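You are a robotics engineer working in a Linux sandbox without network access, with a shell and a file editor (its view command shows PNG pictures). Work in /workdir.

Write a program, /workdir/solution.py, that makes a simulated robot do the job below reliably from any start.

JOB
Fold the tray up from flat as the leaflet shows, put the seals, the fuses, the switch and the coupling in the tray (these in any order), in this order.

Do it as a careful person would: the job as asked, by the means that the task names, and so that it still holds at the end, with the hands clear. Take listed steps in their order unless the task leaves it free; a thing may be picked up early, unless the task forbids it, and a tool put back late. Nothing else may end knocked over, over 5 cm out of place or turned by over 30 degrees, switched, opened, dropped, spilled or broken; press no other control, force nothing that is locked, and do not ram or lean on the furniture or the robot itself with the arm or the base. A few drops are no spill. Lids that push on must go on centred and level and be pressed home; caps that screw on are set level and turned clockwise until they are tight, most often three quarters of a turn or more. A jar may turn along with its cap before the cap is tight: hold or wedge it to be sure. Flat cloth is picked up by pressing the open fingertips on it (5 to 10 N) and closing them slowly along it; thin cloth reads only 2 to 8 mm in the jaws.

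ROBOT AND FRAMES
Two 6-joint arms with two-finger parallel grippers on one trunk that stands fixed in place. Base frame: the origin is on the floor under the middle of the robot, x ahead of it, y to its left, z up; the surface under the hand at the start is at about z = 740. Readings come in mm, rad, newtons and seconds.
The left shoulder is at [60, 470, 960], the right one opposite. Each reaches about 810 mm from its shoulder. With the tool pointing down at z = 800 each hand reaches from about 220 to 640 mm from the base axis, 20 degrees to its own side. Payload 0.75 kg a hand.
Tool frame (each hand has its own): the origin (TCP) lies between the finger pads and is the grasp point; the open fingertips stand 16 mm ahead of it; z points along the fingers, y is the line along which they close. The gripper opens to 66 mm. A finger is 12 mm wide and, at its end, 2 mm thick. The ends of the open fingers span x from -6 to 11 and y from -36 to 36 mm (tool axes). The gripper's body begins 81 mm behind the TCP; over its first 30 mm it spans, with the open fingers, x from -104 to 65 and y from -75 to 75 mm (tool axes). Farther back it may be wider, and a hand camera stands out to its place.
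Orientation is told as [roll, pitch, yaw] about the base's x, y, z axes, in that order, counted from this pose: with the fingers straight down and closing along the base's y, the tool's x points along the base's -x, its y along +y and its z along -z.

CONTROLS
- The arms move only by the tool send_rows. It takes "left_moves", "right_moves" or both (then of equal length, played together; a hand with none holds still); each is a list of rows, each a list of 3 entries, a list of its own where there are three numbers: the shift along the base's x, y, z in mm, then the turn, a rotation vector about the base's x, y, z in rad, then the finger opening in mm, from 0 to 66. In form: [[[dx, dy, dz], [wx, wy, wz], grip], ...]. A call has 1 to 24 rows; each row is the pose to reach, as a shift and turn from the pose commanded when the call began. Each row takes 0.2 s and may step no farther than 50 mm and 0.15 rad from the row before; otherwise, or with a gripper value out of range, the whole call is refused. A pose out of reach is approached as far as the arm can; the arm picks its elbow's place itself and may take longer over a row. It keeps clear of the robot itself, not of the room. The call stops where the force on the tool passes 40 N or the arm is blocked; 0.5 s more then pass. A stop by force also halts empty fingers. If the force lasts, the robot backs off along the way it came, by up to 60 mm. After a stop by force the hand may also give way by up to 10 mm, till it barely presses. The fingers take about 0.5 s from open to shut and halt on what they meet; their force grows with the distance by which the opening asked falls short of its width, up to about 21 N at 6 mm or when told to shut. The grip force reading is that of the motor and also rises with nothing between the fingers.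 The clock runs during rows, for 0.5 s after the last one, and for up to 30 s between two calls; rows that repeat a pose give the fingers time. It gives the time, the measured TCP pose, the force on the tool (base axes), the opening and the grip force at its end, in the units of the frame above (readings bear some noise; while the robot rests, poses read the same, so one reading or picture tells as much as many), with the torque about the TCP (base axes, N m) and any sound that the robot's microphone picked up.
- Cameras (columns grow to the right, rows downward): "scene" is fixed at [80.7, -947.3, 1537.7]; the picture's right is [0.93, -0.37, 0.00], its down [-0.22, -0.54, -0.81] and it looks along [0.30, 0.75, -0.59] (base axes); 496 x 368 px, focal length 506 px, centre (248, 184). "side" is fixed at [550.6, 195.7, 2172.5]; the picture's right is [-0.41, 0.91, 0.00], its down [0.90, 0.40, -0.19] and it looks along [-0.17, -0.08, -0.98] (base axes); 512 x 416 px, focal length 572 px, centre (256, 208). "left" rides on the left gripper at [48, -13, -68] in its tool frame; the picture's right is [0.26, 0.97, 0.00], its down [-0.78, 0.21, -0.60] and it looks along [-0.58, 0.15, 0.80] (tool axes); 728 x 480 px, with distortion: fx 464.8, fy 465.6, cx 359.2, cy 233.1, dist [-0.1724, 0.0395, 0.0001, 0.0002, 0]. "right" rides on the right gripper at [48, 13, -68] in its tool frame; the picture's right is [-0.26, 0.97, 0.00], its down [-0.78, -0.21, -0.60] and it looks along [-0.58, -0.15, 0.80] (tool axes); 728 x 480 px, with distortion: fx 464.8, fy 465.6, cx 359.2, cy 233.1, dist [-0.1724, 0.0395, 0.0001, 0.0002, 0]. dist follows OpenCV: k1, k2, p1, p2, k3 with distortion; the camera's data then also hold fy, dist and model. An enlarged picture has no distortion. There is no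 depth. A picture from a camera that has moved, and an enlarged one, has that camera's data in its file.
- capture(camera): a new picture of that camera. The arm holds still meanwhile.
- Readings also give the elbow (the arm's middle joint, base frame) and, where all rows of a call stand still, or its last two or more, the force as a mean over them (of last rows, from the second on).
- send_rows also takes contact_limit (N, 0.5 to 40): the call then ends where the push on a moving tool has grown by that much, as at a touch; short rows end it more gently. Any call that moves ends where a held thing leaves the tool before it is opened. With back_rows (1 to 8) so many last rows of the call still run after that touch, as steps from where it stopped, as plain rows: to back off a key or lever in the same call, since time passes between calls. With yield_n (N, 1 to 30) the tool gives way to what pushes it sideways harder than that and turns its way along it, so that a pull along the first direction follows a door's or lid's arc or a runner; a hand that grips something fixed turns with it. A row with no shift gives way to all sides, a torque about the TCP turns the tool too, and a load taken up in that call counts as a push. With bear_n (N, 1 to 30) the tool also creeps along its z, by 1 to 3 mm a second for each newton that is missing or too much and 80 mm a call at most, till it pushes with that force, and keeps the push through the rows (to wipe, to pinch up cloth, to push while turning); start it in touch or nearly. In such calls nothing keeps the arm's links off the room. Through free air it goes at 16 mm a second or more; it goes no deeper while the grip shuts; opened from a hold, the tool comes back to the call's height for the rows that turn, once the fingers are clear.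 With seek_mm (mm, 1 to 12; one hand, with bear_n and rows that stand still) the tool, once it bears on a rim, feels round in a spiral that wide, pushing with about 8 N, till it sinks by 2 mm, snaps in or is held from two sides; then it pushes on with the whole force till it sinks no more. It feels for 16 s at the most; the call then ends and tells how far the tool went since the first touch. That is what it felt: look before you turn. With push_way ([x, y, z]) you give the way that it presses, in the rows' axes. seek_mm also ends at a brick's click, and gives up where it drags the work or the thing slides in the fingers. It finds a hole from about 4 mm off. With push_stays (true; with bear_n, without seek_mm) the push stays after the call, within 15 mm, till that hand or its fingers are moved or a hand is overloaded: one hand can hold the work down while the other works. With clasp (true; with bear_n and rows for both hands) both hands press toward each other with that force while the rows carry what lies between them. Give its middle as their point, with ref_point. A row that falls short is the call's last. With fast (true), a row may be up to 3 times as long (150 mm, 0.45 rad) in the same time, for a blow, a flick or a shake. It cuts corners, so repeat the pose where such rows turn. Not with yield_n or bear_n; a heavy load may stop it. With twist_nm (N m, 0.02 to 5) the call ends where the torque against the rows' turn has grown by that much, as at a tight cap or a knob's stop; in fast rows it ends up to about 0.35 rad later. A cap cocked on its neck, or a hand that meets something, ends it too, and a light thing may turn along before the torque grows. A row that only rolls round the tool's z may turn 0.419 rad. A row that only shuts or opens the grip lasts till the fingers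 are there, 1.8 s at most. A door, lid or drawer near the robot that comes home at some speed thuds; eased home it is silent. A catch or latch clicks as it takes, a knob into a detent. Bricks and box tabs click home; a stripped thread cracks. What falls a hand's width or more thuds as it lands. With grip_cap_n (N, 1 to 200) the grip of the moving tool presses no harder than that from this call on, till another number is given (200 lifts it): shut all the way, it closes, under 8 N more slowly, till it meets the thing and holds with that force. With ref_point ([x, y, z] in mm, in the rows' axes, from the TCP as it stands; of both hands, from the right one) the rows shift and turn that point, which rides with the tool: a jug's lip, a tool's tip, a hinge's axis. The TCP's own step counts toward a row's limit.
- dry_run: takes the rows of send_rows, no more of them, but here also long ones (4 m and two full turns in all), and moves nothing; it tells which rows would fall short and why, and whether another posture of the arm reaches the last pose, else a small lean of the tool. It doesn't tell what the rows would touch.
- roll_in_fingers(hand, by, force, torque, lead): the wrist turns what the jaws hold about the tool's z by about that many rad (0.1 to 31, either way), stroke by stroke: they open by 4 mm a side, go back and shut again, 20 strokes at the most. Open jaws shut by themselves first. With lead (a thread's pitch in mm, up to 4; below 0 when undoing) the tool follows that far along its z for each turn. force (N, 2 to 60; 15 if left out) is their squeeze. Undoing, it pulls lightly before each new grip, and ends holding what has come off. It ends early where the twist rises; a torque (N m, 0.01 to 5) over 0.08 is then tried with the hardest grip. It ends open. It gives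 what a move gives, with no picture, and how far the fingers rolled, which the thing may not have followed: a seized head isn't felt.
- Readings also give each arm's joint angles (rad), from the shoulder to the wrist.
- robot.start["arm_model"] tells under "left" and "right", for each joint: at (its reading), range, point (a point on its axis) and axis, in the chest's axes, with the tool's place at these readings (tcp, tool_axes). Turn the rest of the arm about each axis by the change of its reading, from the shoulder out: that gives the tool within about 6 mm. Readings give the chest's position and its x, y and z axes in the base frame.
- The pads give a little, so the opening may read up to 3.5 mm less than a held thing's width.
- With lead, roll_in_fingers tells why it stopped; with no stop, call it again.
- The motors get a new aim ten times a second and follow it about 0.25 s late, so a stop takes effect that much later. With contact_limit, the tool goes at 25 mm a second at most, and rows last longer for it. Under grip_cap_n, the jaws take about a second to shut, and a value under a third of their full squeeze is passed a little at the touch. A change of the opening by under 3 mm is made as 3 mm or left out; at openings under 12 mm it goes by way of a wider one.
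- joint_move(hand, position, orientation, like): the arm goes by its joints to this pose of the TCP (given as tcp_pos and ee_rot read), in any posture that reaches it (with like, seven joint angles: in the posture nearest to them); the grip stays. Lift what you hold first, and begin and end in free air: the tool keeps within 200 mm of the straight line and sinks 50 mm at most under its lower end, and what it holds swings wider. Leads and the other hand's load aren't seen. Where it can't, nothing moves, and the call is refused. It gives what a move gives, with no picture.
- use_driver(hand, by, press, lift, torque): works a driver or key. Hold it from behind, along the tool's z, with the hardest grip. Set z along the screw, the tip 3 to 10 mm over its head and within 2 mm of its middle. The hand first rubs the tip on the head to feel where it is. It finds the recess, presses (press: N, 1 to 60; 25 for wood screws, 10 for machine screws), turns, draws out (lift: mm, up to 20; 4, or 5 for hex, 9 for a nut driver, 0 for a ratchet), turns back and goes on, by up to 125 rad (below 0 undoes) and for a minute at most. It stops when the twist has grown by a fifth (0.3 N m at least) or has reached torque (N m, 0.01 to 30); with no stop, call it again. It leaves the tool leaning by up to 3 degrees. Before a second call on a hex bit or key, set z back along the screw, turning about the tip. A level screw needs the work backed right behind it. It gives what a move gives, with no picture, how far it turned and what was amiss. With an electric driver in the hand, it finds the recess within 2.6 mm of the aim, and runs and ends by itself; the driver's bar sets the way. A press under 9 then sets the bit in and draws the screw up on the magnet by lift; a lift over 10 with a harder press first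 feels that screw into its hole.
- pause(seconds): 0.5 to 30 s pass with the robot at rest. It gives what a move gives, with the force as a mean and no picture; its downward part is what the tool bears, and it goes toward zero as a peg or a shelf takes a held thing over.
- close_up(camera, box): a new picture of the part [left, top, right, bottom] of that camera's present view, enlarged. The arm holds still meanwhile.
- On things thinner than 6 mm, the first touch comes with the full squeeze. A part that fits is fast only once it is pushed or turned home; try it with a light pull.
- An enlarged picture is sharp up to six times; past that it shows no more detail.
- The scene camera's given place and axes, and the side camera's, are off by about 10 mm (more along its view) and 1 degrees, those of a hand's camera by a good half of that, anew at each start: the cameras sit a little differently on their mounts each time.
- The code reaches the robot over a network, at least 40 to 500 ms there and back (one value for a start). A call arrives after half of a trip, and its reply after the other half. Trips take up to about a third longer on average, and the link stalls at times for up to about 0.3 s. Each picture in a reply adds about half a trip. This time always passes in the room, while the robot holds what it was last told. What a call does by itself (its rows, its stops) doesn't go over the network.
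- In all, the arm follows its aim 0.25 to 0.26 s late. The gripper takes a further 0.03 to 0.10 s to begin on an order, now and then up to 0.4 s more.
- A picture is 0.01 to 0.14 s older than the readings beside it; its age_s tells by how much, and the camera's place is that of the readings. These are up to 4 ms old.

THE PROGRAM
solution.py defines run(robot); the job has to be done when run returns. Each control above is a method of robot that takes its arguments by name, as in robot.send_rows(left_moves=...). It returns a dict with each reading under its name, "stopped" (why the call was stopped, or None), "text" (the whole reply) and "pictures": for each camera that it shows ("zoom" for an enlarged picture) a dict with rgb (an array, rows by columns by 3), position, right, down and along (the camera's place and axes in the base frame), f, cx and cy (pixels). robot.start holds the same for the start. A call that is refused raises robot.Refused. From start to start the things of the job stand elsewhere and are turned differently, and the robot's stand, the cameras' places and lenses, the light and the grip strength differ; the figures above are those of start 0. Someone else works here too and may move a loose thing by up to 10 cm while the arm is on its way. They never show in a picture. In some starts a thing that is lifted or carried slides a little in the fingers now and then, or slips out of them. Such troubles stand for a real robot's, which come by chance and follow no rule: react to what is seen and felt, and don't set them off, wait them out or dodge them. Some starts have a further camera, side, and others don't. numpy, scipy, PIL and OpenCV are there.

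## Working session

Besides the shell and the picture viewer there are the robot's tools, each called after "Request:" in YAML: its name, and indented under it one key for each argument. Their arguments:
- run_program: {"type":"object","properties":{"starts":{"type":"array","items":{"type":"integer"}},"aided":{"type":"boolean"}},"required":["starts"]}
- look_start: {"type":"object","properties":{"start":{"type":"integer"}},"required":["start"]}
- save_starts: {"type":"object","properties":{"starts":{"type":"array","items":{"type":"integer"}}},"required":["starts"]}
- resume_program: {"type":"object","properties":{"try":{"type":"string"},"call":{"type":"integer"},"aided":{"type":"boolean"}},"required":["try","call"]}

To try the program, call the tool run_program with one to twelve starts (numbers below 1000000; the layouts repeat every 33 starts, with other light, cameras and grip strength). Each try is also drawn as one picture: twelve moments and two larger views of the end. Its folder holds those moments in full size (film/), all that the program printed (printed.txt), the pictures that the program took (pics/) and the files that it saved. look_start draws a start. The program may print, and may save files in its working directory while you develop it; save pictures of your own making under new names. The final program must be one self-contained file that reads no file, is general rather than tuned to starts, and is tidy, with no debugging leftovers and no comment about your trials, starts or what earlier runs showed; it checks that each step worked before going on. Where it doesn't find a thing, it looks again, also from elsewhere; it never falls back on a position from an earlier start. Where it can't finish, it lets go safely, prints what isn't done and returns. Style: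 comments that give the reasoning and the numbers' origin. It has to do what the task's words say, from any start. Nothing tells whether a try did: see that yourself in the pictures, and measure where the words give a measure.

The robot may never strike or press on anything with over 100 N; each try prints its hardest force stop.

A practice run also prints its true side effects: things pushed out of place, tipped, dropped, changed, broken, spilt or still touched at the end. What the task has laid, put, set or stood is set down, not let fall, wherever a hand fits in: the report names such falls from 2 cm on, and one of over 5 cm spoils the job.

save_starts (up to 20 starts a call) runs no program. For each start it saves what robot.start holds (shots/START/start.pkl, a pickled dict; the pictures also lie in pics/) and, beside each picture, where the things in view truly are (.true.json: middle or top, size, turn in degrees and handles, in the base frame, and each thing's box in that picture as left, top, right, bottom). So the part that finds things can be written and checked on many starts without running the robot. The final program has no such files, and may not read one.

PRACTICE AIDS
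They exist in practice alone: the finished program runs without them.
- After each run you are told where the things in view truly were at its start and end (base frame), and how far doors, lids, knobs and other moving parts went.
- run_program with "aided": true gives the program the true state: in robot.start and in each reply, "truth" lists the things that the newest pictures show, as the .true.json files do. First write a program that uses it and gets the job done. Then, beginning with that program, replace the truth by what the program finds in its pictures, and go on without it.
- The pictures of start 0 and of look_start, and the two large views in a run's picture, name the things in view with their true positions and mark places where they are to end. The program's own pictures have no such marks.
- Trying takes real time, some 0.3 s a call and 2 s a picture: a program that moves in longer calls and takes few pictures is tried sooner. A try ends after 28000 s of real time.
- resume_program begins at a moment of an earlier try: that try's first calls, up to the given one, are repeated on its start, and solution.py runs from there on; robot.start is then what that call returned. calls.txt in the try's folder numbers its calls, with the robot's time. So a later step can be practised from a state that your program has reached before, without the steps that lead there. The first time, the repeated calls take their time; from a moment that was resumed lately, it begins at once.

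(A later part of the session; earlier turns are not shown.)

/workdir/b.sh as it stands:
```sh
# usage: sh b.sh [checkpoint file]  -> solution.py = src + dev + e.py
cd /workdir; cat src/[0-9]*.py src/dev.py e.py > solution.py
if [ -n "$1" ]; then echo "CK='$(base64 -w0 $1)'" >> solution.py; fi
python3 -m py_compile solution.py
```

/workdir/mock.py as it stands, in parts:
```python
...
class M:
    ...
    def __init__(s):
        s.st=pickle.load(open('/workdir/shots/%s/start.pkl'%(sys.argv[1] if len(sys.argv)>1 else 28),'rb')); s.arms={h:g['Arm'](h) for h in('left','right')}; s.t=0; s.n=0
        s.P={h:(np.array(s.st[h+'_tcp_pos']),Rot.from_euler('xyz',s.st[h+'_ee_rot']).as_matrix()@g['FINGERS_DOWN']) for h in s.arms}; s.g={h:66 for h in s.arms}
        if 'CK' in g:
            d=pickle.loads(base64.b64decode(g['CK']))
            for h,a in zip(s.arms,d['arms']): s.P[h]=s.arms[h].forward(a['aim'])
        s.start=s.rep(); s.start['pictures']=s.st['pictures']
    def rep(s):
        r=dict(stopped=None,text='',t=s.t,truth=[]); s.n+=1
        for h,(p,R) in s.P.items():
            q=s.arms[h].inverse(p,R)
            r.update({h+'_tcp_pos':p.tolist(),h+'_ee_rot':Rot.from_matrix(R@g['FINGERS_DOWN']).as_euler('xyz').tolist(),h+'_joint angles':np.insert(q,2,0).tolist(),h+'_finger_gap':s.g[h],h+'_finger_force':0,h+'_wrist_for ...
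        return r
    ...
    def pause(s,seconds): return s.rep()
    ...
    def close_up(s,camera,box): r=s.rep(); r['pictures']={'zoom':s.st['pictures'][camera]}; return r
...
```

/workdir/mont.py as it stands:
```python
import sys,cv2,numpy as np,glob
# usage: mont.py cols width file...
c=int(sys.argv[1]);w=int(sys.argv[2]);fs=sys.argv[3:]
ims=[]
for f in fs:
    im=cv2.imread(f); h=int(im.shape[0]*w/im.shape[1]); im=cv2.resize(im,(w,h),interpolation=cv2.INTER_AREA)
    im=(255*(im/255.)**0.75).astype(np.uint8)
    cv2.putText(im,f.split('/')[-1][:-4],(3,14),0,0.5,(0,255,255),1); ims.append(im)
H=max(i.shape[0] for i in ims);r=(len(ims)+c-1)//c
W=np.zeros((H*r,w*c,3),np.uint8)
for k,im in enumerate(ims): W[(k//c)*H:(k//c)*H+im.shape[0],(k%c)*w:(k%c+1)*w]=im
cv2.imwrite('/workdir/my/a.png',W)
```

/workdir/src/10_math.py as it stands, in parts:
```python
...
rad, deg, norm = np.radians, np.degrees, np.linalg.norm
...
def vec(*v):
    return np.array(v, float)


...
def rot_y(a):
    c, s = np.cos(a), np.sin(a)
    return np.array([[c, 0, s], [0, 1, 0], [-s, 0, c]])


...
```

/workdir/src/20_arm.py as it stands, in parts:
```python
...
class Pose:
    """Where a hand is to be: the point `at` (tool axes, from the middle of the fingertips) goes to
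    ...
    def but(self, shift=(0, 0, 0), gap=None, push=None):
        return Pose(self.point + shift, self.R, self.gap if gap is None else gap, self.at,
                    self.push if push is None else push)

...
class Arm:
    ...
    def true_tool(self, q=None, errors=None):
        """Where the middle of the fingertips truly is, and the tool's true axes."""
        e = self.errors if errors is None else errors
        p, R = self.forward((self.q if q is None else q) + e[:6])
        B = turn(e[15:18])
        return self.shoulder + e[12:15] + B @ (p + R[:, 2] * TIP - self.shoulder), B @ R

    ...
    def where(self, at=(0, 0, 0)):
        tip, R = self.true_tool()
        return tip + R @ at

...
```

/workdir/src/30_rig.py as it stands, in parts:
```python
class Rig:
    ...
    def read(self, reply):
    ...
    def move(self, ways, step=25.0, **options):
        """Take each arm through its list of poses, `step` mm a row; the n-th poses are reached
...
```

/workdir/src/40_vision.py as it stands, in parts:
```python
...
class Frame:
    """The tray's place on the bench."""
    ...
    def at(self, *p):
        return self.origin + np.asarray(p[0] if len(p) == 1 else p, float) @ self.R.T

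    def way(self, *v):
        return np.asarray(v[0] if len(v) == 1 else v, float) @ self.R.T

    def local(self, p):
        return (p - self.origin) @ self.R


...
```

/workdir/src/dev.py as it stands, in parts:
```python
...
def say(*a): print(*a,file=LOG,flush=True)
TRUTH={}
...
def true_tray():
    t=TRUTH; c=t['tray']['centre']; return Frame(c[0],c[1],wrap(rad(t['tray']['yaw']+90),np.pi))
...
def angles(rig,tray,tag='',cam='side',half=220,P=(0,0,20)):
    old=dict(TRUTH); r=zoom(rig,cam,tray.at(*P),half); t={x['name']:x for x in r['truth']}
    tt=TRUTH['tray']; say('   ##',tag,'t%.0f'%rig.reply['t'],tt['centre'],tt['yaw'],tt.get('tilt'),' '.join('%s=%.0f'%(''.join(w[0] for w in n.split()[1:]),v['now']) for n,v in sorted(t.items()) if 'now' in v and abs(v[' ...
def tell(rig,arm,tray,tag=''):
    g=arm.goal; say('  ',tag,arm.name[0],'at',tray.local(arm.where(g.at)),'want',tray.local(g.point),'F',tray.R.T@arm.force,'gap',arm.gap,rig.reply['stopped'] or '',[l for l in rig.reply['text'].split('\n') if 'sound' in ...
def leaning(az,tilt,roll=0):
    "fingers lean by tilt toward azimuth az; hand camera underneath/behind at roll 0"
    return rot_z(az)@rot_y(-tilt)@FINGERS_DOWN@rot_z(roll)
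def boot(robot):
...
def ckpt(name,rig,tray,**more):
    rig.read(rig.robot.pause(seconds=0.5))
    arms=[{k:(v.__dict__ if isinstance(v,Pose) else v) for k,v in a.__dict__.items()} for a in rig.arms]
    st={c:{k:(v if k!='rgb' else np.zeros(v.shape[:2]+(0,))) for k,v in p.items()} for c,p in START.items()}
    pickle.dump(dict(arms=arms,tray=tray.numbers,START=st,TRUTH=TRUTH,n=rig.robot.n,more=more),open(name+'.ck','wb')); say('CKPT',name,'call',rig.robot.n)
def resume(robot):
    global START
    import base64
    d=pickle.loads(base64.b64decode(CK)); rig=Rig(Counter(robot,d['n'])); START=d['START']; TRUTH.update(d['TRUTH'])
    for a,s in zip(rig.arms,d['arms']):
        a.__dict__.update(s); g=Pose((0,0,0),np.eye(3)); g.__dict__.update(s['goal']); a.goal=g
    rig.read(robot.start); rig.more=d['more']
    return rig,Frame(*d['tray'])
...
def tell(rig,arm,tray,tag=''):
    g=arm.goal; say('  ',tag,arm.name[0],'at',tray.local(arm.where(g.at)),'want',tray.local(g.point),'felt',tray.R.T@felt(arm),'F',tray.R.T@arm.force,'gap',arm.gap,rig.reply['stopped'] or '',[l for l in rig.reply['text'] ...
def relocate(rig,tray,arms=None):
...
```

```bash
cd /workdir && sed -i "s/'%s=%.0f'%/'%s=%.1f'%/" src/dev.py && cat > e.py <<'E'
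def run(robot):
    rig,tray=resume(robot); L,R=rig.arms
    gap=63; side=1; y=40; N=20; press=25
    def P(a,f=0,g=gap):
        Rt=tray.R@rot_y(-rad(a)*side)@leaning(-np.pi/2,0)
        return Pose(tray.at(58*side,y,3),Rt,g,(3,-gap/2*np.sign(Rt[0,1])*side,0),(0,0,-f))
    def look(t=''):
        s=np.sign(L.goal.at[1]); Rr=tray.R.T@L.true_tool()[1]
        angles(rig,tray,(t,'in',tray.local(L.where((3,s*L.gap/2,0))),'out',tray.local(L.where((3,-s*L.gap/2,0))),round(deg(np.arcsin(Rr[0,2])),2),L.gap,rig.reply['left_finger_force'],L.force,rig.reply['stopped']),'scene',110,(side*90,40,20))
    rig.move({L:[P(-3.5).but((0,0,70)),P(-3.5).but((0,0,8))]}); rig.move({L:[P(-3.5),P(-3.5,press)]},3)
    rig.move({L:[P(-3.5,press,0)]*6},grip_cap_n=N); look('squeeze')
    for a in (4,8,11,14,17,20,24,28,32,36):
        rig.move({L:P(a,press,0)},5); look(a)
        rig.robot.close_up(camera='left',box=[440,120,620,240])
        if L.gap<50: break
    rig.move({L:[P(a,press,66)]*3}); look('let go')
E
sh b.sh runs/009_start28/cal.ck && python3 mock.py 28 2>&1 | tail -5
```

```text
mock ok: calls 10 t 11
```

Request:
resume_program:
  try: "009_start28"
  call: 25
  aided: true

```text
start 28: the program ran to its end; ended at 61 s after 12 calls; force stops 0; side effects: spares is still touched; picture: runs/018_start28/film.png
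truly, at the start (base frame, mm): tray middle [336.0, 2.0, 741.0], turned -93.0 degrees; seals middle [235.0, 368.0, 751.0], turned 68.0 degrees; tray inside top [340.0, 1.0, 743.0], turned -93.0 degrees; fuses middle [249.0, -272.0, 750.0], turned 147.0 degrees; switch middle [467.0, 201.0, 752.0], turned -29.0 degrees; coupling middle [213.0, -202.0, 755.0], turned -114.0 degrees; tray right front ear middle [237.0, -127.0, 741.0], turned to 0.0 degrees (shut 90.0, open 0.0); tray right outer wall middle [328.0, -133.0, 741.0], turned to 0.0 degrees (shut 90.0, open 0.0); tray left outer wall middle [344.0, 136.0, 741.0], turned to 0.0 degrees (shut 90.0, open 0.0); tray left wall top middle [345.0, 166.0, 741.0], turned to 0.0 degrees (shut 90.0, open 0.0); tray left inner wall middle [347.0, 195.0, 741.0], turned to 0.0 degrees (shut 90.0, open 0.0); tray front wall middle [243.0, 7.0, 741.0], turned to 0.0 degrees (shut 90.0, open 0.0); tray right wall top middle [326.0, -163.0, 741.0], turned to 0.0 degrees (shut 90.0, open 0.0); tray left front ear middle [252.0, 141.0, 741.0], turned to 0.0 degrees (shut 90.0, open 0.0); tray right inner wall middle [325.0, -192.0, 741.0], turned to 0.0 degrees (shut 90.0, open 0.0); tray left back ear middle [435.0, 130.0, 741.0], turned to 0.0 degrees (shut 90.0, open 0.0)
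truly, at the end (base frame, mm): tray middle [330.0, 4.0, 742.0], turned -93.0 degrees; seals middle [235.0, 368.0, 751.0], turned 68.0 degrees; tray inside top [334.0, 3.0, 743.0], turned -93.0 degrees; fuses middle [249.0, -272.0, 750.0], turned 147.0 degrees; switch middle [467.0, 201.0, 752.0], turned -29.0 degrees; coupling middle [213.0, -202.0, 755.0], turned -114.0 degrees; tray back wall middle [423.0, -2.0, 742.0], turned to 0.1 degrees (shut 90.0, open 0.0); tray left back ear middle [430.0, 133.0, 742.0], turned to 0.2 degrees (shut 90.0, open 0.0); tray left outer wall middle [338.0, 138.0, 742.0], turned to 0.0 degrees (shut 90.0, open 0.0); tray left wall top middle [340.0, 168.0, 742.0], turned to -0.0 degrees (shut 90.0, open 0.0); tray right back ear middle [414.0, -136.0, 742.0], turned to 0.1 degrees (shut 90.0, open 0.0); tray left inner wall middle [341.0, 198.0, 742.0], turned to -0.0 degrees (shut 90.0, open 0.0); tray front wall middle [237.0, 9.0, 742.0], turned to 0.0 degrees (shut 90.0, open 0.0); tray right outer wall middle [322.0, -131.0, 742.0], turned to 0.1 degrees (shut 90.0, open 0.0); tray left front ear middle [246.0, 143.0, 742.0], turned to 0.0 degrees (shut 90.0, open 0.0); leaflet middle [611.0, -91.0, 873.0], turned -104.0 degrees
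truly, parts that move: tray right front ear turns from 90 (shut) to 0 (open) degrees: 0 at the start, 0 to 0 on the way, 0 at the end; tray right outer wall turns from 90 (shut) to 0 (open) degrees: 0 at the start, 0 to 0.1 on the way, 0.1 at the end; tray left outer wall turns from 90 (shut) to 0 (open) degrees: 0 at the start, 0 to 0.2 on the way, 0 at the end; tray left wall top turns from 90 (shut) to 0 (open) degrees: 0 at the start, 0 to 0 on the way, -0 at the end; tray left inner wall turns from 90 (shut) to 0 (open) degrees: 0 at the start, 0 to 0 on the way, -0 at the end; tray front wall turns from 90 (shut) to 0 (open) degrees: 0 at the start, 0 to 0 on the way, 0 at the end; tray right wall top turns from 90 (shut) to 0 (open) degrees: 0 at the start, 0 to 0 on the way, -0 at the end; tray left front ear turns from 90 (shut) to 0 (open) degrees: 0 at the start, 0 to 0 on the way, 0 at the end
```

```bash
cd /workdir && sed 's/array//g;s/np.float64//g' runs/018*/log.txt; python3 mont.py 4 390 $(ls runs/018*/pics/*zoom.png | awk 'NR%2==1&&NR>1')
```

```text
   ## ('squeeze', 'in', ([60.5, 39.9,  2.8]), 'out', ([119.3,  39.7,  -0.2]), (-2.84), 58.8, 18.2, ([-7.1,  8.3, 34.2]), None) t52 [336.0, 0.0, 742.0] -93.0 0 
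   ## (4, 'in', ([60.6, 40. ,  3. ]), 'out', ([119. ,  40. ,   7.2]), (4.16), 58.5, 19.6, ([ 14.2, -15.6,  16.4]), None) t55 [336.0, 0.0, 741.0] -93.0 0 bw=7.9
   ## (8, 'in', ([70.8, 39.8,  2.5]), 'out', ([94.7, 39.8,  5.6]), (7.42), 24.1, 0.1, ([-1.1, -1.4, 12.7]), None) t58 [340.0, -1.0, 742.0] -93.0 0 
   ## ('let go', 'in', ([61.3, 43.5,  2.5]), 'out', ([125.2,  43.8,  12.3]), (8.75), 64.6, 0.1, ([ 8.2, -4.8, 15.3]), None) t60 [330.0, 4.0, 742.0] -93.0 0 
```

```bash
cd /workdir && ls runs/018*/pics/*.png; python3 mont.py 3 520 $(ls runs/018*/pics/*zoom.png | tail -6)
```

```text
runs/018_start28/pics/039_zoom.png
runs/018_start28/pics/041_zoom.png
runs/018_start28/pics/042_zoom.png
runs/018_start28/pics/045_zoom.png
runs/018_start28/pics/046_zoom.png
runs/018_start28/pics/048_zoom.png
```

View /workdir/my/a.png

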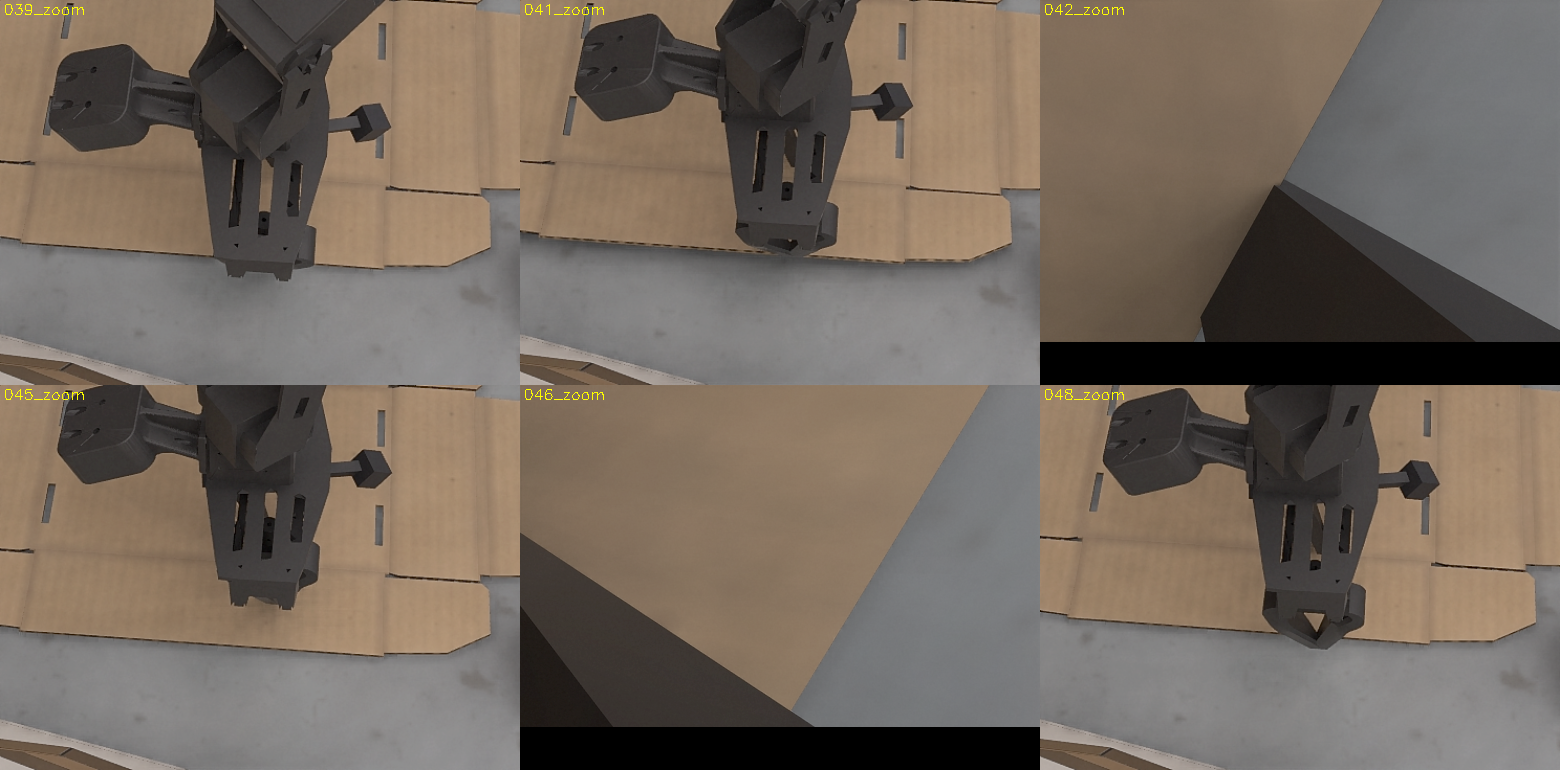

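```bash
cd /workdir && python3 - <<'E'
import json,glob
for s in range(33):
    T={}
    for f in glob.glob(f'shots/{s}/pics/*.true.json'):
        for t in json.load(open(f))['things']: T[t['name']]=t
    t=T['tray']; f=lambda n:('%4d,%4d'%tuple(T[n]['centre'][:2]) if n in T else '    ?    ')
    y=lambda n:((T[n]['yaw']+180)%180-90 if n in T else 0)
    print('%2d'%s,f('tray'),'%3d'%y('tray'),'| lf',f('leaflet'),'%3d'%y('leaflet'),'|',f('seals'),'|',f('switch'),'|',f('fuses'),'|',f('coupling'))
print(T.get('leaflet'))
E
cat > e.py <<'E'
def run(robot):
    rig,tray=boot(robot); L,R=rig.arms
    side=1 if tray.origin[0]<365 else -1
    arm=L if tray.origin[1]>0 else R
    t0=true_tray(); tray0=tray
    gap=66; y=40*arm.side
    for N,press,step in((6,14,3),(10,18,3),(4,12,3),(15,28,3),(8,16,8)):
        def P(a,f=0,g=gap):
            Rt=tray.R@rot_y(-rad(a)*side)@leaning(-np.pi/2*arm.side,0)
            return Pose(tray.at(56.5*side,y,3),Rt,g,(3,-63/2*np.sign((tray.R.T@Rt)[0,1])*side,0),(0,0,-f))
        def look(t=''):
            s=np.sign(arm.goal.at[1]); Rr=tray.R.T@arm.true_tool()[1]
            angles(rig,tray,'%s in %s out %s gap %s %s'%(t,tray.local(arm.where((3,s*arm.gap/2,0))),tray.local(arm.where((3,-s*arm.gap/2,0))),arm.gap,rig.reply[arm.name+'_finger_force']),'scene',150,(side*60,0,20))
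        rig.move({arm:[P(-3.5).but((0,0,50)),P(-3.5).but((0,0,8))]}); rig.move({arm:[P(-3.5),P(-3.5,press)]},3)
        rig.move({arm:[P(-3.5,press,0)]*6},grip_cap_n=N); look('N%d'%N)
        G=[]
        for a in range(0,41,step):
            rig.move({arm:P(a,press,0)},5); G.append('%d:%.1f/%.1f'%(a,arm.gap,rig.reply[arm.name+'_finger_force']))
            if arm.gap<45: break
        say(*G); look('end')
        rig.move({arm:[P(a,0,arm.gap),P(a,0,arm.gap).but((0,0,5),gap=66),P(-3.5).but((0,0,50))]},8); look('let go')
        if G[-1].startswith(('39','40')) and arm.gap>45 and TRUTH['tray %s wall'%('back' if side>0 else 'front')]['now']>5: break
        tray=Frame(*tray0.numbers+true_tray().numbers-t0.numbers)
E
sh b.sh
```

```text
 0  360,  79  17 | lf     ?       0 |  299, 489 |  433, 313 |  402,-239 |  534,-180
 1  364,  57 -14 | lf     ?       0 |  418, 363 |  518, 319 |  250,-288 |  505, -98
 2  399,  35 -40 | lf     ?       0 |  372, 425 |  497, 349 |  481,-227 |  664,-106
 3  451, -90 -16 | lf     ?       0 |  513, 277 |  628, 232 |  546,-434 |  542,-265
 4  385,  -5  34 | lf     ?       0 |  366, 302 |  551,  65 |  564,-266 |  360,-326
 5  411, -79   0 | lf     ?       0 |  314, 186 |  495, 145 |  548,-260 |  394,-505
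 6  406,-120 -25 | lf     ?       0 |  350, 174 |  550, 310 |  572,-252 |  429,-392
 7  509,  64  -7 | lf     ?       0 |  320, 360 |  491, 448 |  399,-297 |  621,-264
 8  437,  -8 -20 | lf     ?       0 |  487, 282 |  380, 268 |  518,-246 |  412,-318
 9  426, 129 -19 | lf     ?       0 |  420, 408 |  272, 302 |  470,-237 |  307,-188
10  418,-101  -3 | lf     ?       0 |  436, 340 |  341, 322 |  600,-397 |  535,-285
11  339,   9 -31 | lf     ?       0 |  466, 466 |  453, 372 |  481,-242 |  349,-350
12  332,  80 -17 | lf     ?       0 |  339, 475 |  237, 308 |  474,-283 |  330,-196
13  477,  62   6 | lf     ?       0 |  382, 340 |  642, 274 |  617,-148 |  470,-267
14  451, -55   9 | lf     ?       0 |  632, 309 |  621, 100 |  623,-269 |  452,-416
15  455,  96  -9 | lf     ?       0 |  382, 374 |  633, 291 |  449,-244 |  368,-325
16  460, -21   5 | lf     ?       0 |  441, 347 |  628, 357 |  619,-258 |  367,-262
17  455, -51  -9 | lf     ?       0 |  294, 100 |  393, 269 |  256,-283 |  545,-306
18  378, -71   4 | lf     ?       0 |  313, 350 |  432, 202 |  353,-377 |  537,-371
19  339, -47  18 | lf     ?       0 |  510, 229 |  316, 307 |  541,-133 |  323,-337
20  378, -35 -35 | lf     ?       0 |  376, 270 |  509, 271 |  510,-322 |  301,-320
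21  401, -96 -31 | lf     ?       0 |  445, 341 |  411, 252 |  375,-440 |  557,-106
22  473,  38   4 | lf     ?       0 |  316, 250 |  500, 326 |  443,-245 |  532,-247
23  406, -23  28 | lf     ?       0 |  401, 344 |  596, 109 |  312,-364 |  623,-299
24  411, -25 -18 | lf     ?       0 |  365, 331 |  616, 248 |  623,-128 |  429,-273
25  398,  55 -16 | lf     ?       0 |  264, 330 |  429, 322 |  340,-246 |  473,-168
26  431,  26  -5 | lf     ?       0 |  423, 348 |  309, 247 |  231,-321 |  499,-200
27  374, -93  18 | lf     ?       0 |  400, 212 |  543,  74 |  523,-390 |  328,-324
28  336,   2  -3 | lf     ?       0 |  235, 368 |  467, 201 |  249,-272 |  213,-202
29  284,  45 -14 | lf     ?       0 |  366, 378 |  218, 285 |  292,-281 |  498, -45
30  350,  -1  24 | lf     ?       0 |  395, 237 |  591, 276 |  490,-268 |  288,-280
31  467,-146  28 | lf     ?       0 |  455, 216 |  341, 193 |  512,-468 |  305,-204
32  363,  12 -18 | lf     ?       0 |  394, 312 |  269, 280 |  224,-287 |  503, -32
None
```

```bash
cd /workdir && python3 - <<'E'
s=open('mock.py').read()
s=s.replace("s.start=s.rep(); s.start['pictures']=s.st['pictures']","""s.start=s.rep(); s.start['pictures']=s.st['pictures']
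        import glob,json
        s.start['truth']=[t for f in glob.glob('/workdir/shots/%s/pics/*.true.json'%(sys.argv[1] if len(sys.argv)>1 else 28)) for t in json.load(open(f))['things']]""")
open('mock.py','w').write(s)
E
for s in 1 26 5 28; do python3 mock.py $s 2>&1 | tail -1; done
```

```text
mock ok: calls 65 t 78
mock ok: calls 65 t 78
mock ok: calls 65 t 76
<run_path>.Failed: the left hand can't reach [291. 183. 834.]
```

Request:
run_program:
  starts: [1,26,5]
  aided: true

```text
start 1: the program ran to its end; ended at 103 s after 57 calls; force stops 0; side effects: none; picture: runs/019_start1/film.png
truly, at the start (base frame, mm): tray middle [364.0, 57.0, 741.0], turned -104.0 degrees; seals middle [418.0, 363.0, 751.0], turned 13.0 degrees; tray inside top [368.0, 56.0, 743.0], turned -104.0 degrees; fuses middle [250.0, -288.0, 750.0], turned 38.0 degrees; switch middle [518.0, 319.0, 752.0], turned -18.0 degrees; coupling middle [505.0, -98.0, 755.0], turned 72.0 degrees; tray right outer wall middle [330.0, -74.0, 741.0], turned to 0.0 degrees (shut 90.0, open 0.0); tray right wall top middle [323.0, -103.0, 741.0], turned to 0.0 degrees (shut 90.0, open 0.0); tray right inner wall middle [316.0, -132.0, 741.0], turned to 0.0 degrees (shut 90.0, open 0.0); tray right back ear middle [420.0, -96.0, 741.0], turned to 0.0 degrees (shut 90.0, open 0.0); tray right front ear middle [242.0, -51.0, 741.0], turned to 0.0 degrees (shut 90.0, open 0.0); tray back wall middle [454.0, 34.0, 741.0], turned to 0.0 degrees (shut 90.0, open 0.0); tray left front ear middle [308.0, 210.0, 741.0], turned to 0.0 degrees (shut 90.0, open 0.0); tray front wall middle [273.0, 80.0, 741.0], turned to 0.0 degrees (shut 90.0, open 0.0); tray left wall top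 middle [404.0, 216.0, 741.0], turned to 0.0 degrees (shut 90.0, open 0.0); tray left outer wall middle [397.0, 187.0, 741.0], turned to 0.0 degrees (shut 90.0, open 0.0)
truly, at the end (base frame, mm): tray middle [376.0, 47.0, 742.0], turned -104.0 degrees; seals middle [418.0, 363.0, 751.0], turned 13.0 degrees; tray inside top [380.0, 46.0, 743.0], turned -104.0 degrees; fuses middle [250.0, -288.0, 750.0], turned 38.0 degrees; switch middle [518.0, 319.0, 752.0], turned -18.0 degrees; coupling middle [505.0, -98.0, 755.0], turned 72.0 degrees; tray front wall middle [287.0, 70.0, 751.0], turned to 20.6 degrees (shut 90.0, open 0.0); tray left front ear middle [322.0, 200.0, 750.0], turned to 0.1 degrees (shut 90.0, open 0.0); tray left outer wall middle [409.0, 178.0, 742.0], turned to 0.0 degrees (shut 90.0, open 0.0); tray left wall top middle [417.0, 207.0, 742.0], turned to -0.0 degrees (shut 90.0, open 0.0); tray right front ear middle [256.0, -61.0, 750.0], turned to 0.1 degrees (shut 90.0, open 0.0); tray left inner wall middle [424.0, 236.0, 742.0], turned to -0.0 degrees (shut 90.0, open 0.0); tray back wall middle [466.0, 24.0, 742.0], turned to 0.0 degrees (shut 90.0, open 0.0); tray right outer wall middle [343.0, -84.0, 742.0], turned to 0.1 degrees (shut 90.0, open 0.0); tray left back ear middle [498.0, 155.0, 742.0], turned to 0.0 degrees (shut 90.0, open 0.0); tray right wall top middle [336.0, -113.0, 742.0], turned to 0.0 degrees (shut 90.0, open 0.0)
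truly, parts that move: tray right outer wall turns from 90 (shut) to 0 (open) degrees: 0 at the start, 0 to 0.1 on the way, 0.1 at the end; tray right wall top turns from 90 (shut) to 0 (open) degrees: 0 at the start, 0 to 0 on the way, 0 at the end; tray right inner wall turns from 90 (shut) to 0 (open) degrees: 0 at the start, 0 to 0 on the way, 0 at the end; tray right back ear turns from 90 (shut) to 0 (open) degrees: 0 at the start, 0 to 0 on the way, 0 at the end; tray right front ear turns from 90 (shut) to 0 (open) degrees: 0 at the start, 0 to 0.1 on the way, 0.1 at the end; tray back wall turns from 90 (shut) to 0 (open) degrees: 0 at the start, 0 to 0 on the way, 0 at the end; tray left front ear turns from 90 (shut) to 0 (open) degrees: 0 at the start, 0 to 0.1 on the way, 0.1 at the end; tray front wall turns from 90 (shut) to 0 (open) degrees: 0 at the start, 0 to 44.5 on the way, 20.6 at the end

start 26: the program crashed; ended at 80 s after 52 calls; force stops 0; side effects: spares is still touched; spares front is still touched; picture: runs/019_start26/film.png
truly, at the start (base frame, mm): tray middle [431.0, 26.0, 741.0], turned -95.0 degrees; seals middle [423.0, 348.0, 751.0], turned -168.0 degrees; tray inside top [435.0, 26.0, 743.0], turned -95.0 degrees; fuses middle [231.0, -321.0, 750.0], turned 67.0 degrees; switch middle [309.0, 247.0, 752.0], turned -72.0 degrees; coupling middle [499.0, -200.0, 755.0], turned -30.0 degrees; tray left front ear middle [353.0, 169.0, 741.0], turned to 0.0 degrees (shut 90.0, open 0.0); tray front wall middle [338.0, 35.0, 741.0], turned to 0.0 degrees (shut 90.0, open 0.0); tray left outer wall middle [444.0, 161.0, 741.0], turned to 0.0 degrees (shut 90.0, open 0.0); tray left wall top middle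 [447.0, 190.0, 741.0], turned to 0.0 degrees (shut 90.0, open 0.0); tray right front ear middle [327.0, -99.0, 741.0], turned to 0.0 degrees (shut 90.0, open 0.0); tray left inner wall middle [450.0, 220.0, 741.0], turned to 0.0 degrees (shut 90.0, open 0.0); tray right inner wall middle [412.0, -167.0, 741.0], turned to 0.0 degrees (shut 90.0, open 0.0); tray right wall top middle [415.0, -138.0, 741.0], turned to 0.0 degrees (shut 90.0, open 0.0); tray right outer wall middle [418.0, -108.0, 741.0], turned to 0.0 degrees (shut 90.0, open 0.0); tray left back ear middle [535.0, 151.0, 741.0], turned to 0.0 degrees (shut 90.0, open 0.0)
truly, at the end (base frame, mm): tray middle [430.0, 25.0, 741.0], turned -95.0 degrees; seals middle [423.0, 348.0, 751.0], turned -168.0 degrees; tray inside top [434.0, 25.0, 743.0], turned -95.0 degrees; fuses middle [231.0, -321.0, 750.0], turned 67.0 degrees; switch middle [309.0, 247.0, 752.0], turned -72.0 degrees; coupling middle [499.0, -200.0, 755.0], turned -30.0 degrees; tray front wall middle [343.0, 33.0, 759.0], turned to 40.5 degrees (shut 90.0, open 0.0); tray left front ear middle [357.0, 167.0, 758.0], turned to 0.0 degrees (shut 90.0, open 0.0); tray left outer wall middle [442.0, 160.0, 742.0], turned to 0.0 degrees (shut 90.0, open 0.0); tray left wall top middle [445.0, 190.0, 742.0], turned to 0.0 degrees (shut 90.0, open 0.0); tray left inner wall middle [448.0, 219.0, 742.0], turned to 0.0 degrees (shut 90.0, open 0.0); tray back wall middle [523.0, 17.0, 742.0], turned to 0.0 degrees (shut 90.0, open 0.0); tray right front ear middle [332.0, -101.0, 758.0], turned to 0.0 degrees (shut 90.0, open 0.0); tray right outer wall middle [417.0, -109.0, 742.0], turned to 0.0 degrees (shut 90.0, open 0.0); tray left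 back ear middle [534.0, 151.0, 742.0], turned to 0.0 degrees (shut 90.0, open 0.0); tray right wall top middle [414.0, -139.0, 742.0], turned to -0.0 degrees (shut 90.0, open 0.0)
truly, parts that move: tray left front ear turns from 90 (shut) to 0 (open) degrees: 0 at the start, 0 to 0 on the way, 0 at the end; tray front wall turns from 90 (shut) to 0 (open) degrees: 0 at the start, 0 to 40.5 on the way, 40.5 at the end; tray left outer wall turns from 90 (shut) to 0 (open) degrees: 0 at the start, 0 to 0 on the way, 0 at the end; tray left wall top turns from 90 (shut) to 0 (open) degrees: 0 at the start, 0 to 0 on the way, 0 at the end; tray right front ear turns from 90 (shut) to 0 (open) degrees: 0 at the start, 0 to 0 on the way, 0 at the end; tray left inner wall turns from 90 (shut) to 0 (open) degrees: 0 at the start, 0 to 0 on the way, 0 at the end; tray right inner wall turns from 90 (shut) to 0 (open) degrees: 0 at the start, 0 to 0 on the way, 0 at the end; tray right wall top turns from 90 (shut) to 0 (open) degrees: 0 at the start, 0 to 0 on the way, -0 at the end
Traceback (most recent call last):
  File "solution.py", line 535, in run
    rig.move({arm:P(a,press,0)},5); G.append('%d:%.1f/%.1f'%(a,arm.gap,rig.reply[arm.name+'_finger_force']))
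    ~~~~~~~~^^^^^^^^^^^^^^^^^^^^^^
  File "solution.py", line 231, in move
    return self.play({arm: arm.aims_along(poses) for arm, poses in fine.items()}, **options)
                           ~~~~~~~~~~~~~~^^^^^^^
  File "solution.py", line 173, in aims_along
    raise Failed(f"the {self.name} hand can't reach {pose.tip.round()}")
<run_path>.Failed: the left hand can't reach [353.  73. 762.]

start 5: the program ran to its end; ended at 97 s after 58 calls; force stops 0; side effects: none; picture: runs/019_start5/film.png
truly, at the start (base frame, mm): tray middle [411.0, -79.0, 741.0], turned -90.0 degrees; seals middle [314.0, 186.0, 751.0], turned -134.0 degrees; tray inside top [415.0, -79.0, 743.0], turned -90.0 degrees; fuses middle [548.0, -260.0, 750.0], turned -157.0 degrees; switch middle [495.0, 145.0, 752.0], turned -74.0 degrees; coupling middle [394.0, -505.0, 755.0], turned -46.0 degrees; tray right inner wall middle [412.0, -273.0, 741.0], turned to 0.0 degrees (shut 90.0, open 0.0); tray right wall top middle [412.0, -244.0, 741.0], turned to 0.0 degrees (shut 90.0, open 0.0); tray right outer wall middle [412.0, -214.0, 741.0], turned to 0.0 degrees (shut 90.0, open 0.0); tray left front ear middle [320.0, 56.0, 741.0], turned to 0.0 degrees (shut 90.0, open 0.0); tray right front ear middle [320.0, -213.0, 741.0], turned to 0.0 degrees (shut 90.0, open 0.0); tray left outer wall middle [411.0, 56.0, 741.0], turned to 0.0 degrees (shut 90.0, open 0.0); tray left wall top middle [411.0, 86.0, 741.0], turned to 0.0 degrees (shut 90.0, open 0.0); tray left inner wall middle [411.0, 115.0, 741.0], turned to 0.0 degrees (shut 90.0, open 0.0); tray front wall middle [318.0, -79.0, 741.0], turned to 0.0 degrees (shut 90.0, open 0.0); tray right back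 ear middle [503.0, -213.0, 741.0], turned to 0.0 degrees (shut 90.0, open 0.0)
truly, at the end (base frame, mm): tray middle [424.0, -71.0, 742.0], turned -89.0 degrees; seals middle [314.0, 186.0, 751.0], turned -134.0 degrees; tray inside top [428.0, -71.0, 743.0], turned -89.0 degrees; fuses middle [548.0, -260.0, 750.0], turned -157.0 degrees; switch middle [497.0, 146.0, 752.0], turned -74.0 degrees; coupling middle [394.0, -505.0, 755.0], turned -46.0 degrees; tray front wall middle [333.0, -73.0, 751.0], turned to 19.9 degrees (shut 90.0, open 0.0); tray right front ear middle [337.0, -208.0, 750.0], turned to 0.0 degrees (shut 90.0, open 0.0); tray right outer wall middle [428.0, -206.0, 742.0], turned to -0.0 degrees (shut 90.0, open 0.0); tray right wall top middle [428.0, -236.0, 742.0], turned to -0.0 degrees (shut 90.0, open 0.0); tray left front ear middle [331.0, 61.0, 750.0], turned to 0.1 degrees (shut 90.0, open 0.0); tray right inner wall middle [429.0, -265.0, 742.0], turned to -0.0 degrees (shut 90.0, open 0.0); tray back wall middle [518.0, -69.0, 742.0], turned to 0.0 degrees (shut 90.0, open 0.0); tray left outer wall middle [421.0, 64.0, 742.0], turned to 0.1 degrees (shut 90.0, open 0.0); tray right back ear middle [519.0, -203.0, 742.0], turned to -0.0 degrees (shut 90.0, open 0.0); tray left wall top middle [421.0, 94.0, 742.0], turned to 0.0 degrees (shut 90.0, open 0.0)
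truly, parts that move: tray right inner wall turns from 90 (shut) to 0 (open) degrees: 0 at the start, 0 to 0 on the way, -0 at the end; tray right wall top turns from 90 (shut) to 0 (open) degrees: 0 at the start, 0 to 0 on the way, -0 at the end; tray right outer wall turns from 90 (shut) to 0 (open) degrees: 0 at the start, 0 to 0 on the way, -0 at the end; tray left front ear turns from 90 (shut) to 0 (open) degrees: 0 at the start, 0 to 0.1 on the way, 0.1 at the end; tray right front ear turns from 90 (shut) to 0 (open) degrees: 0 at the start, 0 to 0 on the way, 0 at the end; tray left outer wall turns from 90 (shut) to 0 (open) degrees: 0 at the start, 0 to 0.1 on the way, 0.1 at the end; tray left wall top turns from 90 (shut) to 0 (open) degrees: 0 at the start, 0 to 0 on the way, 0 at the end; tray left inner wall turns from 90 (shut) to 0 (open) degrees: 0 at the start, 0 to 0 on the way, 0 at the end
```

```bash
cd /workdir && for d in runs/019*; do echo $d; grep -v '^\[' $d/log.txt; done
```

```text
runs/019_start1
cal [374.6  58.8 -14.1] 0.5377240203014002 [364.  57. -14.]
   ## N6 in [-61.8  42.6   3.7] out [-119.7   42.6    0.8] gap 58.0 8.3 t51 [363.0, 57.0, 742.0] -104.0 0 
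0:57.9/6.7 3:57.8/6.7 6:57.6/6.8 9:57.4/6.1 12:41.5/0.1
   ## end in [-63.9  41.9   4. ] out [-104.5   41.9   12.6] gap 41.5 0.1 t58 [361.0, 57.0, 741.0] -104.0 0 
   ## let go in [-55.5  39.2  54.2] out [-121.2   39.4   50.3] gap 65.8 0.1 t62 [369.0, 52.0, 742.0] -104.0 0 
   ## N10 in [-60.4  44.    3.7] out [-123.    43.7    0.7] gap 62.7 8.5 t72 [368.0, 53.0, 742.0] -104.0 0 
0:59.4/8.3 3:59.2/8.4 6:58.9/8.8 9:58.9/8.7 12:58.6/8.5 15:58.3/8.8 18:58.0/7.7 21:57.8/7.7 24:57.4/8.0 27:57.1/7.9 30:56.7/8.3 33:55.6/8.3 36:54.0/8.3 39:52.6/8.0
   ## end in [-63.6  41.9   4.8] out [-104.    42.    38.5] gap 52.6 8.0 t96 [369.0, 52.0, 741.0] -104.0 0 fw=44.4
   ## let go in [-55.7  39.5  53.3] out [-121.4   39.5   49.6] gap 65.8 0.0 t102 [376.0, 47.0, 742.0] -104.0 0 fw=20.6
runs/019_start26
cal [429.7  27.3  -5.4] 0.49790706535538054 [431.  26.  -5.]
   ## N6 in [-61.6  41.    3.3] out [-122.5   40.9    0.2] gap 61.0 4.3 t45 [430.0, 26.0, 742.0] -95.0 0 
0:58.0/5.0 3:57.9/4.7 6:57.8/4.9 9:53.2/0.0 12:36.4/0.3
   ## end in [-65.   41.7   3.8] out [-100.7   41.8   11. ] gap 36.4 0.3 t51 [426.0, 28.0, 742.0] -95.0 0 
   ## let go in [-55.4  39.1  53.9] out [-120.8   39.4   50. ] gap 65.5 0.3 t55 [432.0, 26.0, 741.0] -96.0 0 
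   ## N10 in [-63.3  42.2   3.5] out [-122.4   42.1    0.6] gap 59.2 9.6 t64 [429.0, 26.0, 742.0] -96.0 0 
runs/019_start5
cal [418.1 -80.6  -0.4] 0.39967829852459685 [411. -79.   0.]
   ## N6 in [-64.5 -42.8   4.3] out [-123.7  -43.3    1.7] gap 59.2 4.5 t49 [410.0, -79.0, 742.0] -90.0 0 
0:55.2/8.3 3:55.2/7.6 6:55.0/8.1 9:54.8/7.1 12:54.8/6.7 15:34.4/0.3
   ## end in [-66.8 -42.7   4.6] out [-100.   -42.6   13.6] gap 34.4 0.3 t57 [407.0, -78.0, 742.0] -90.0 0 
   ## let go in [-54.3 -39.6  54. ] out [-120.1  -39.7   49.9] gap 65.9 0.1 t60 [418.0, -74.0, 741.0] -90.0 0 
   ## N10 in [-62.4 -43.9   4.1] out [-121.5  -43.8    1.5] gap 59.2 8.0 t70 [417.0, -74.0, 742.0] -90.0 0 
0:56.7/7.6 3:56.7/8.8 6:56.5/8.5 9:56.5/7.6 12:56.3/8.8 15:56.1/8.3 18:55.9/8.3 21:55.6/8.2 24:55.4/8.6 27:55.0/8.8 30:54.8/9.3 33:54.6/8.7 36:53.8/8.0 39:52.9/8.5
   ## end in [-62.6 -42.6   5.5] out [-103.5  -42.7   39. ] gap 52.9 8.5 t91 [418.0, -74.0, 741.0] -90.0 0 fw=44.0
   ## let go in [-55.3 -39.5  53.7] out [-121.1  -39.6   49.6] gap 65.9 0.1 t97 [424.0, -71.0, 742.0] -89.0 0 fw=19.9
```

```bash
cd /workdir
cat > e.py <<'E'
def pinch(rig,arm,tray,side,y,N,press,top=30):
    def P(a,f=0,g=66,w=62):
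        Rt=tray.R@rot_y(-rad(a)*side)@leaning(-np.pi/2*arm.side,0)
        return Pose(tray.at(57.5*side,y,3),Rt,g,(3,-w/2*np.sign((tray.R.T@Rt)[0,1])*side,0),(0,0,-f))
    def look(t=''):
        s=np.sign(arm.goal.at[1])
        angles(rig,tray,'%s in %s out %s gap %s %s'%(t,tray.local(arm.where((3,s*arm.gap/2,0))),tray.local(arm.where((3,-s*arm.gap/2,0))),arm.gap,rig.reply[arm.name+'_finger_force']),'side',150,(side*60,0,20))
    rig.move({arm:[P(-3.5,w=66).but((0,0,70)),P(-3.5,w=66).but((0,0,8))]}); rig.move({arm:[P(-3.5,w=66),P(-3.5,press,w=66)]},3)
    rig.move({arm:[P(-3.5,press,0)]*8},grip_cap_n=N); look('N%d'%N)
    G=[]
    for a in range(0,top+1,5):
        rig.move({arm:P(a,press,0)},5); G.append('%d:%.1f/%.1f'%(a,arm.gap,rig.reply[arm.name+'_finger_force']))
        if arm.gap<48: break
    say(*G); look('end'); ok=arm.gap>48; g=arm.gap
    rig.move({arm:[P(a,0,g+4),P(a,0,g+4).but((0,0,4)),P(a,0,66).but((0,0,8)),P(-3.5).but((0,0,70))]},8); look('let go')
    return ok
def run(robot):
    rig,tray=boot(robot); L,R=rig.arms; ckpt('cal',rig,tray)
    t0=true_tray(); tray0=tray
    now=lambda: Frame(*tray0.numbers+true_tray().numbers-t0.numbers)
    for side,y,N,press in((-1,60,14,22),(1,80,10,18)):
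        for k in range(3):
            if pinch(rig,L,now(),side,y,N,press): break
    tray=relocate(rig,now()); ckpt('pinched',rig,tray)
    h=Pose(tray.at(10,-60,3),leaning(tray.yaw+1.45,.5),0,(8,0,0))
    rig.move({R:h.but((0,0,60))}); rig.move({R:h.but((0,0,6))},10); rig.move({R:[h,h.but(push=(0,0,-18))]},3)
    side=-1; lam=.2; Rt=tray.R@rot_y(lam*side)@leaning(-np.pi/2,.25); gap=50; sg=np.sign((tray.R.T@Rt)[0,1])*side
    def P(a,f=0,off=0):
        u=vec(side*np.cos(rad(a)),0,np.sin(rad(a))); n=vec(side*np.sin(rad(a)),0,-np.cos(rad(a))); H=vec(66.5*side,60,1.5)
        if a<90-deg(lam): return Pose(tray.at(H+(53+off)*u+1.5*n),Rt,gap,(8,sg*gap/2,-11),tray.way(-f*u))
        return Pose(tray.at(H+42*u+(1.5+off)*n),Rt,gap,(8,sg*gap/2,0))
    def look(t=''):
        tell(rig,L,tray,t); angles(rig,tray,'','side',130,(-30,0,30))
    rig.move({L:[P(14,0,8).but((0,0,70)),P(14,0,8)]}); rig.move({L:[P(14),P(14,3)]},3); look('push')
    rig.move({L:[P(a,3) for a in range(20,46,5)]},4); look(45)
    rig.move({L:[P(a,0) for a in range(50,91,5)]},5); look(90)
    b=90
    for a in (120,150,160,170):
        rig.move({L:[P(x) for x in np.arange(b+5,a+1,5)]},6); look(a); b=max(80,5*int((a-10)*.6/5)-10)
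        if a>120:
            rig.move({L:[P(x) for x in np.arange(a-5,b-1,-5)]},8); rig.move({L:P(b,0,12)}); look('let go')
        else: b=a
    rig.read(rig.robot.pause(seconds=30)); look('30s')
E
sh b.sh; python3 mock.py 1 2>&1 | tail -3
```

```text
mock ok: calls 110 t 147
```

Request:
run_program:
  starts: [1]
  aided: true

```text
start 1: the program crashed; ended at 106 s after 66 calls; force stops 1, the hardest at 41 N; side effects: none; picture: runs/020_start1/film.png
truly, at the start (base frame, mm): tray middle [364.0, 57.0, 741.0], turned -104.0 degrees; seals middle [418.0, 363.0, 751.0], turned 13.0 degrees; tray inside top [368.0, 56.0, 743.0], turned -104.0 degrees; fuses middle [250.0, -288.0, 750.0], turned 38.0 degrees; switch middle [518.0, 319.0, 752.0], turned -18.0 degrees; coupling middle [505.0, -98.0, 755.0], turned 72.0 degrees; tray right outer wall middle [330.0, -74.0, 741.0], turned to 0.0 degrees (shut 90.0, open 0.0); tray right wall top middle [323.0, -103.0, 741.0], turned to 0.0 degrees (shut 90.0, open 0.0); tray right inner wall middle [316.0, -132.0, 741.0], turned to 0.0 degrees (shut 90.0, open 0.0); tray right back ear middle [420.0, -96.0, 741.0], turned to 0.0 degrees (shut 90.0, open 0.0); tray right front ear middle [242.0, -51.0, 741.0], turned to 0.0 degrees (shut 90.0, open 0.0); tray back wall middle [454.0, 34.0, 741.0], turned to 0.0 degrees (shut 90.0, open 0.0); tray left front ear middle [308.0, 210.0, 741.0], turned to 0.0 degrees (shut 90.0, open 0.0); tray front wall middle [273.0, 80.0, 741.0], turned to 0.0 degrees (shut 90.0, open 0.0); tray left wall top middle [404.0, 216.0, 741.0], turned to 0.0 degrees (shut 90.0, open 0.0); tray left outer wall middle [397.0, 187.0, 741.0], turned to 0.0 degrees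 (shut 90.0, open 0.0)
truly, at the end (base frame, mm): tray middle [481.0, 22.0, 759.0], turned -78.0 degrees; seals middle [418.0, 363.0, 751.0], turned 13.0 degrees; tray inside top [485.0, 23.0, 761.0], turned -78.0 degrees; fuses middle [250.0, -288.0, 750.0], turned 38.0 degrees; switch middle [518.0, 319.0, 752.0], turned -18.0 degrees; coupling middle [519.0, -102.0, 755.0], turned 71.0 degrees; tray left outer wall middle [453.0, 154.0, 745.0], turned to 1.8 degrees (shut 90.0, open 0.0); tray left wall top middle [447.0, 183.0, 743.0], turned to 1.5 degrees (shut 90.0, open 0.0); tray left back ear middle [543.0, 172.0, 748.0], turned to 4.9 degrees (shut 90.0, open 0.0); tray left front ear middle [365.0, 136.0, 753.0], turned to 0.9 degrees (shut 90.0, open 0.0); tray back wall middle [572.0, 42.0, 760.0], turned to 1.3 degrees (shut 90.0, open 0.0); tray left inner wall middle [441.0, 212.0, 742.0], turned to 1.5 degrees (shut 90.0, open 0.0); tray front wall middle [391.0, 4.0, 768.0], turned to 18.8 degrees (shut 90.0, open 0.0); tray right outer wall middle [509.0, -109.0, 774.0], turned to 0.6 degrees (shut 90.0, open 0.0); leaflet middle [707.0, 47.0, 873.0], turned -76.0 degrees; tray right back ear middle [598.0, -89.0, 774.0], turned to -0.0 degrees (shut 90.0, open 0.0)
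truly, parts that move: tray right outer wall turns from 90 (shut) to 0 (open) degrees: 0 at the start, 0 to 2.9 on the way, 0.6 at the end; tray right wall top turns from 90 (shut) to 0 (open) degrees: 0 at the start, 0 to 0 on the way, 0 at the end; tray right inner wall turns from 90 (shut) to 0 (open) degrees: 0 at the start, 0 to 0 on the way, 0 at the end; tray right back ear turns from 90 (shut) to 0 (open) degrees: 0 at the start, 0 to 0 on the way, -0 at the end; tray right front ear turns from 90 (shut) to 0 (open) degrees: 0 at the start, 0 to 0.1 on the way, 0.1 at the end; tray back wall turns from 90 (shut) to 0 (open) degrees: 0 at the start, 0 to 1.5 on the way, 1.3 at the end; tray left front ear turns from 90 (shut) to 0 (open) degrees: 0 at the start, 0 to 0.9 on the way, 0.9 at the end; tray front wall turns from 90 (shut) to 0 (open) degrees: 0 at the start, 0 to 41.7 on the way, 18.8 at the end
Traceback (most recent call last):
  File "solution.py", line 540, in run
    if pinch(rig,L,now(),side,y,N,press): break
       ~~~~~^^^^^^^^^^^^^^^^^^^^^^^^^^^^
  File "solution.py", line 525, in pinch
    rig.move({arm:[P(-3.5,w=66).but((0,0,70)),P(-3.5,w=66).but((0,0,8))]}); rig.move({arm:[P(-3.5,w=66),P(-3.5,press,w=66)]},3)
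    ~~~~~~~~^^^^^^^^^^^^^^^^^^^^^^^^^^^^^^^^^^^^^^^^^^^^^^^^^^^^^^^^^^^^^^
  File "solution.py", line 231, in move
    return self.play({arm: arm.aims_along(poses) for arm, poses in fine.items()}, **options)
                           ~~~~~~~~~~~~~~^^^^^^^
  File "solution.py", line 173, in aims_along
    raise Failed(f"the {self.name} hand can't reach {pose.tip.round()}")
<run_path>.Failed: the left hand can't reach [543. 115. 811.]
```

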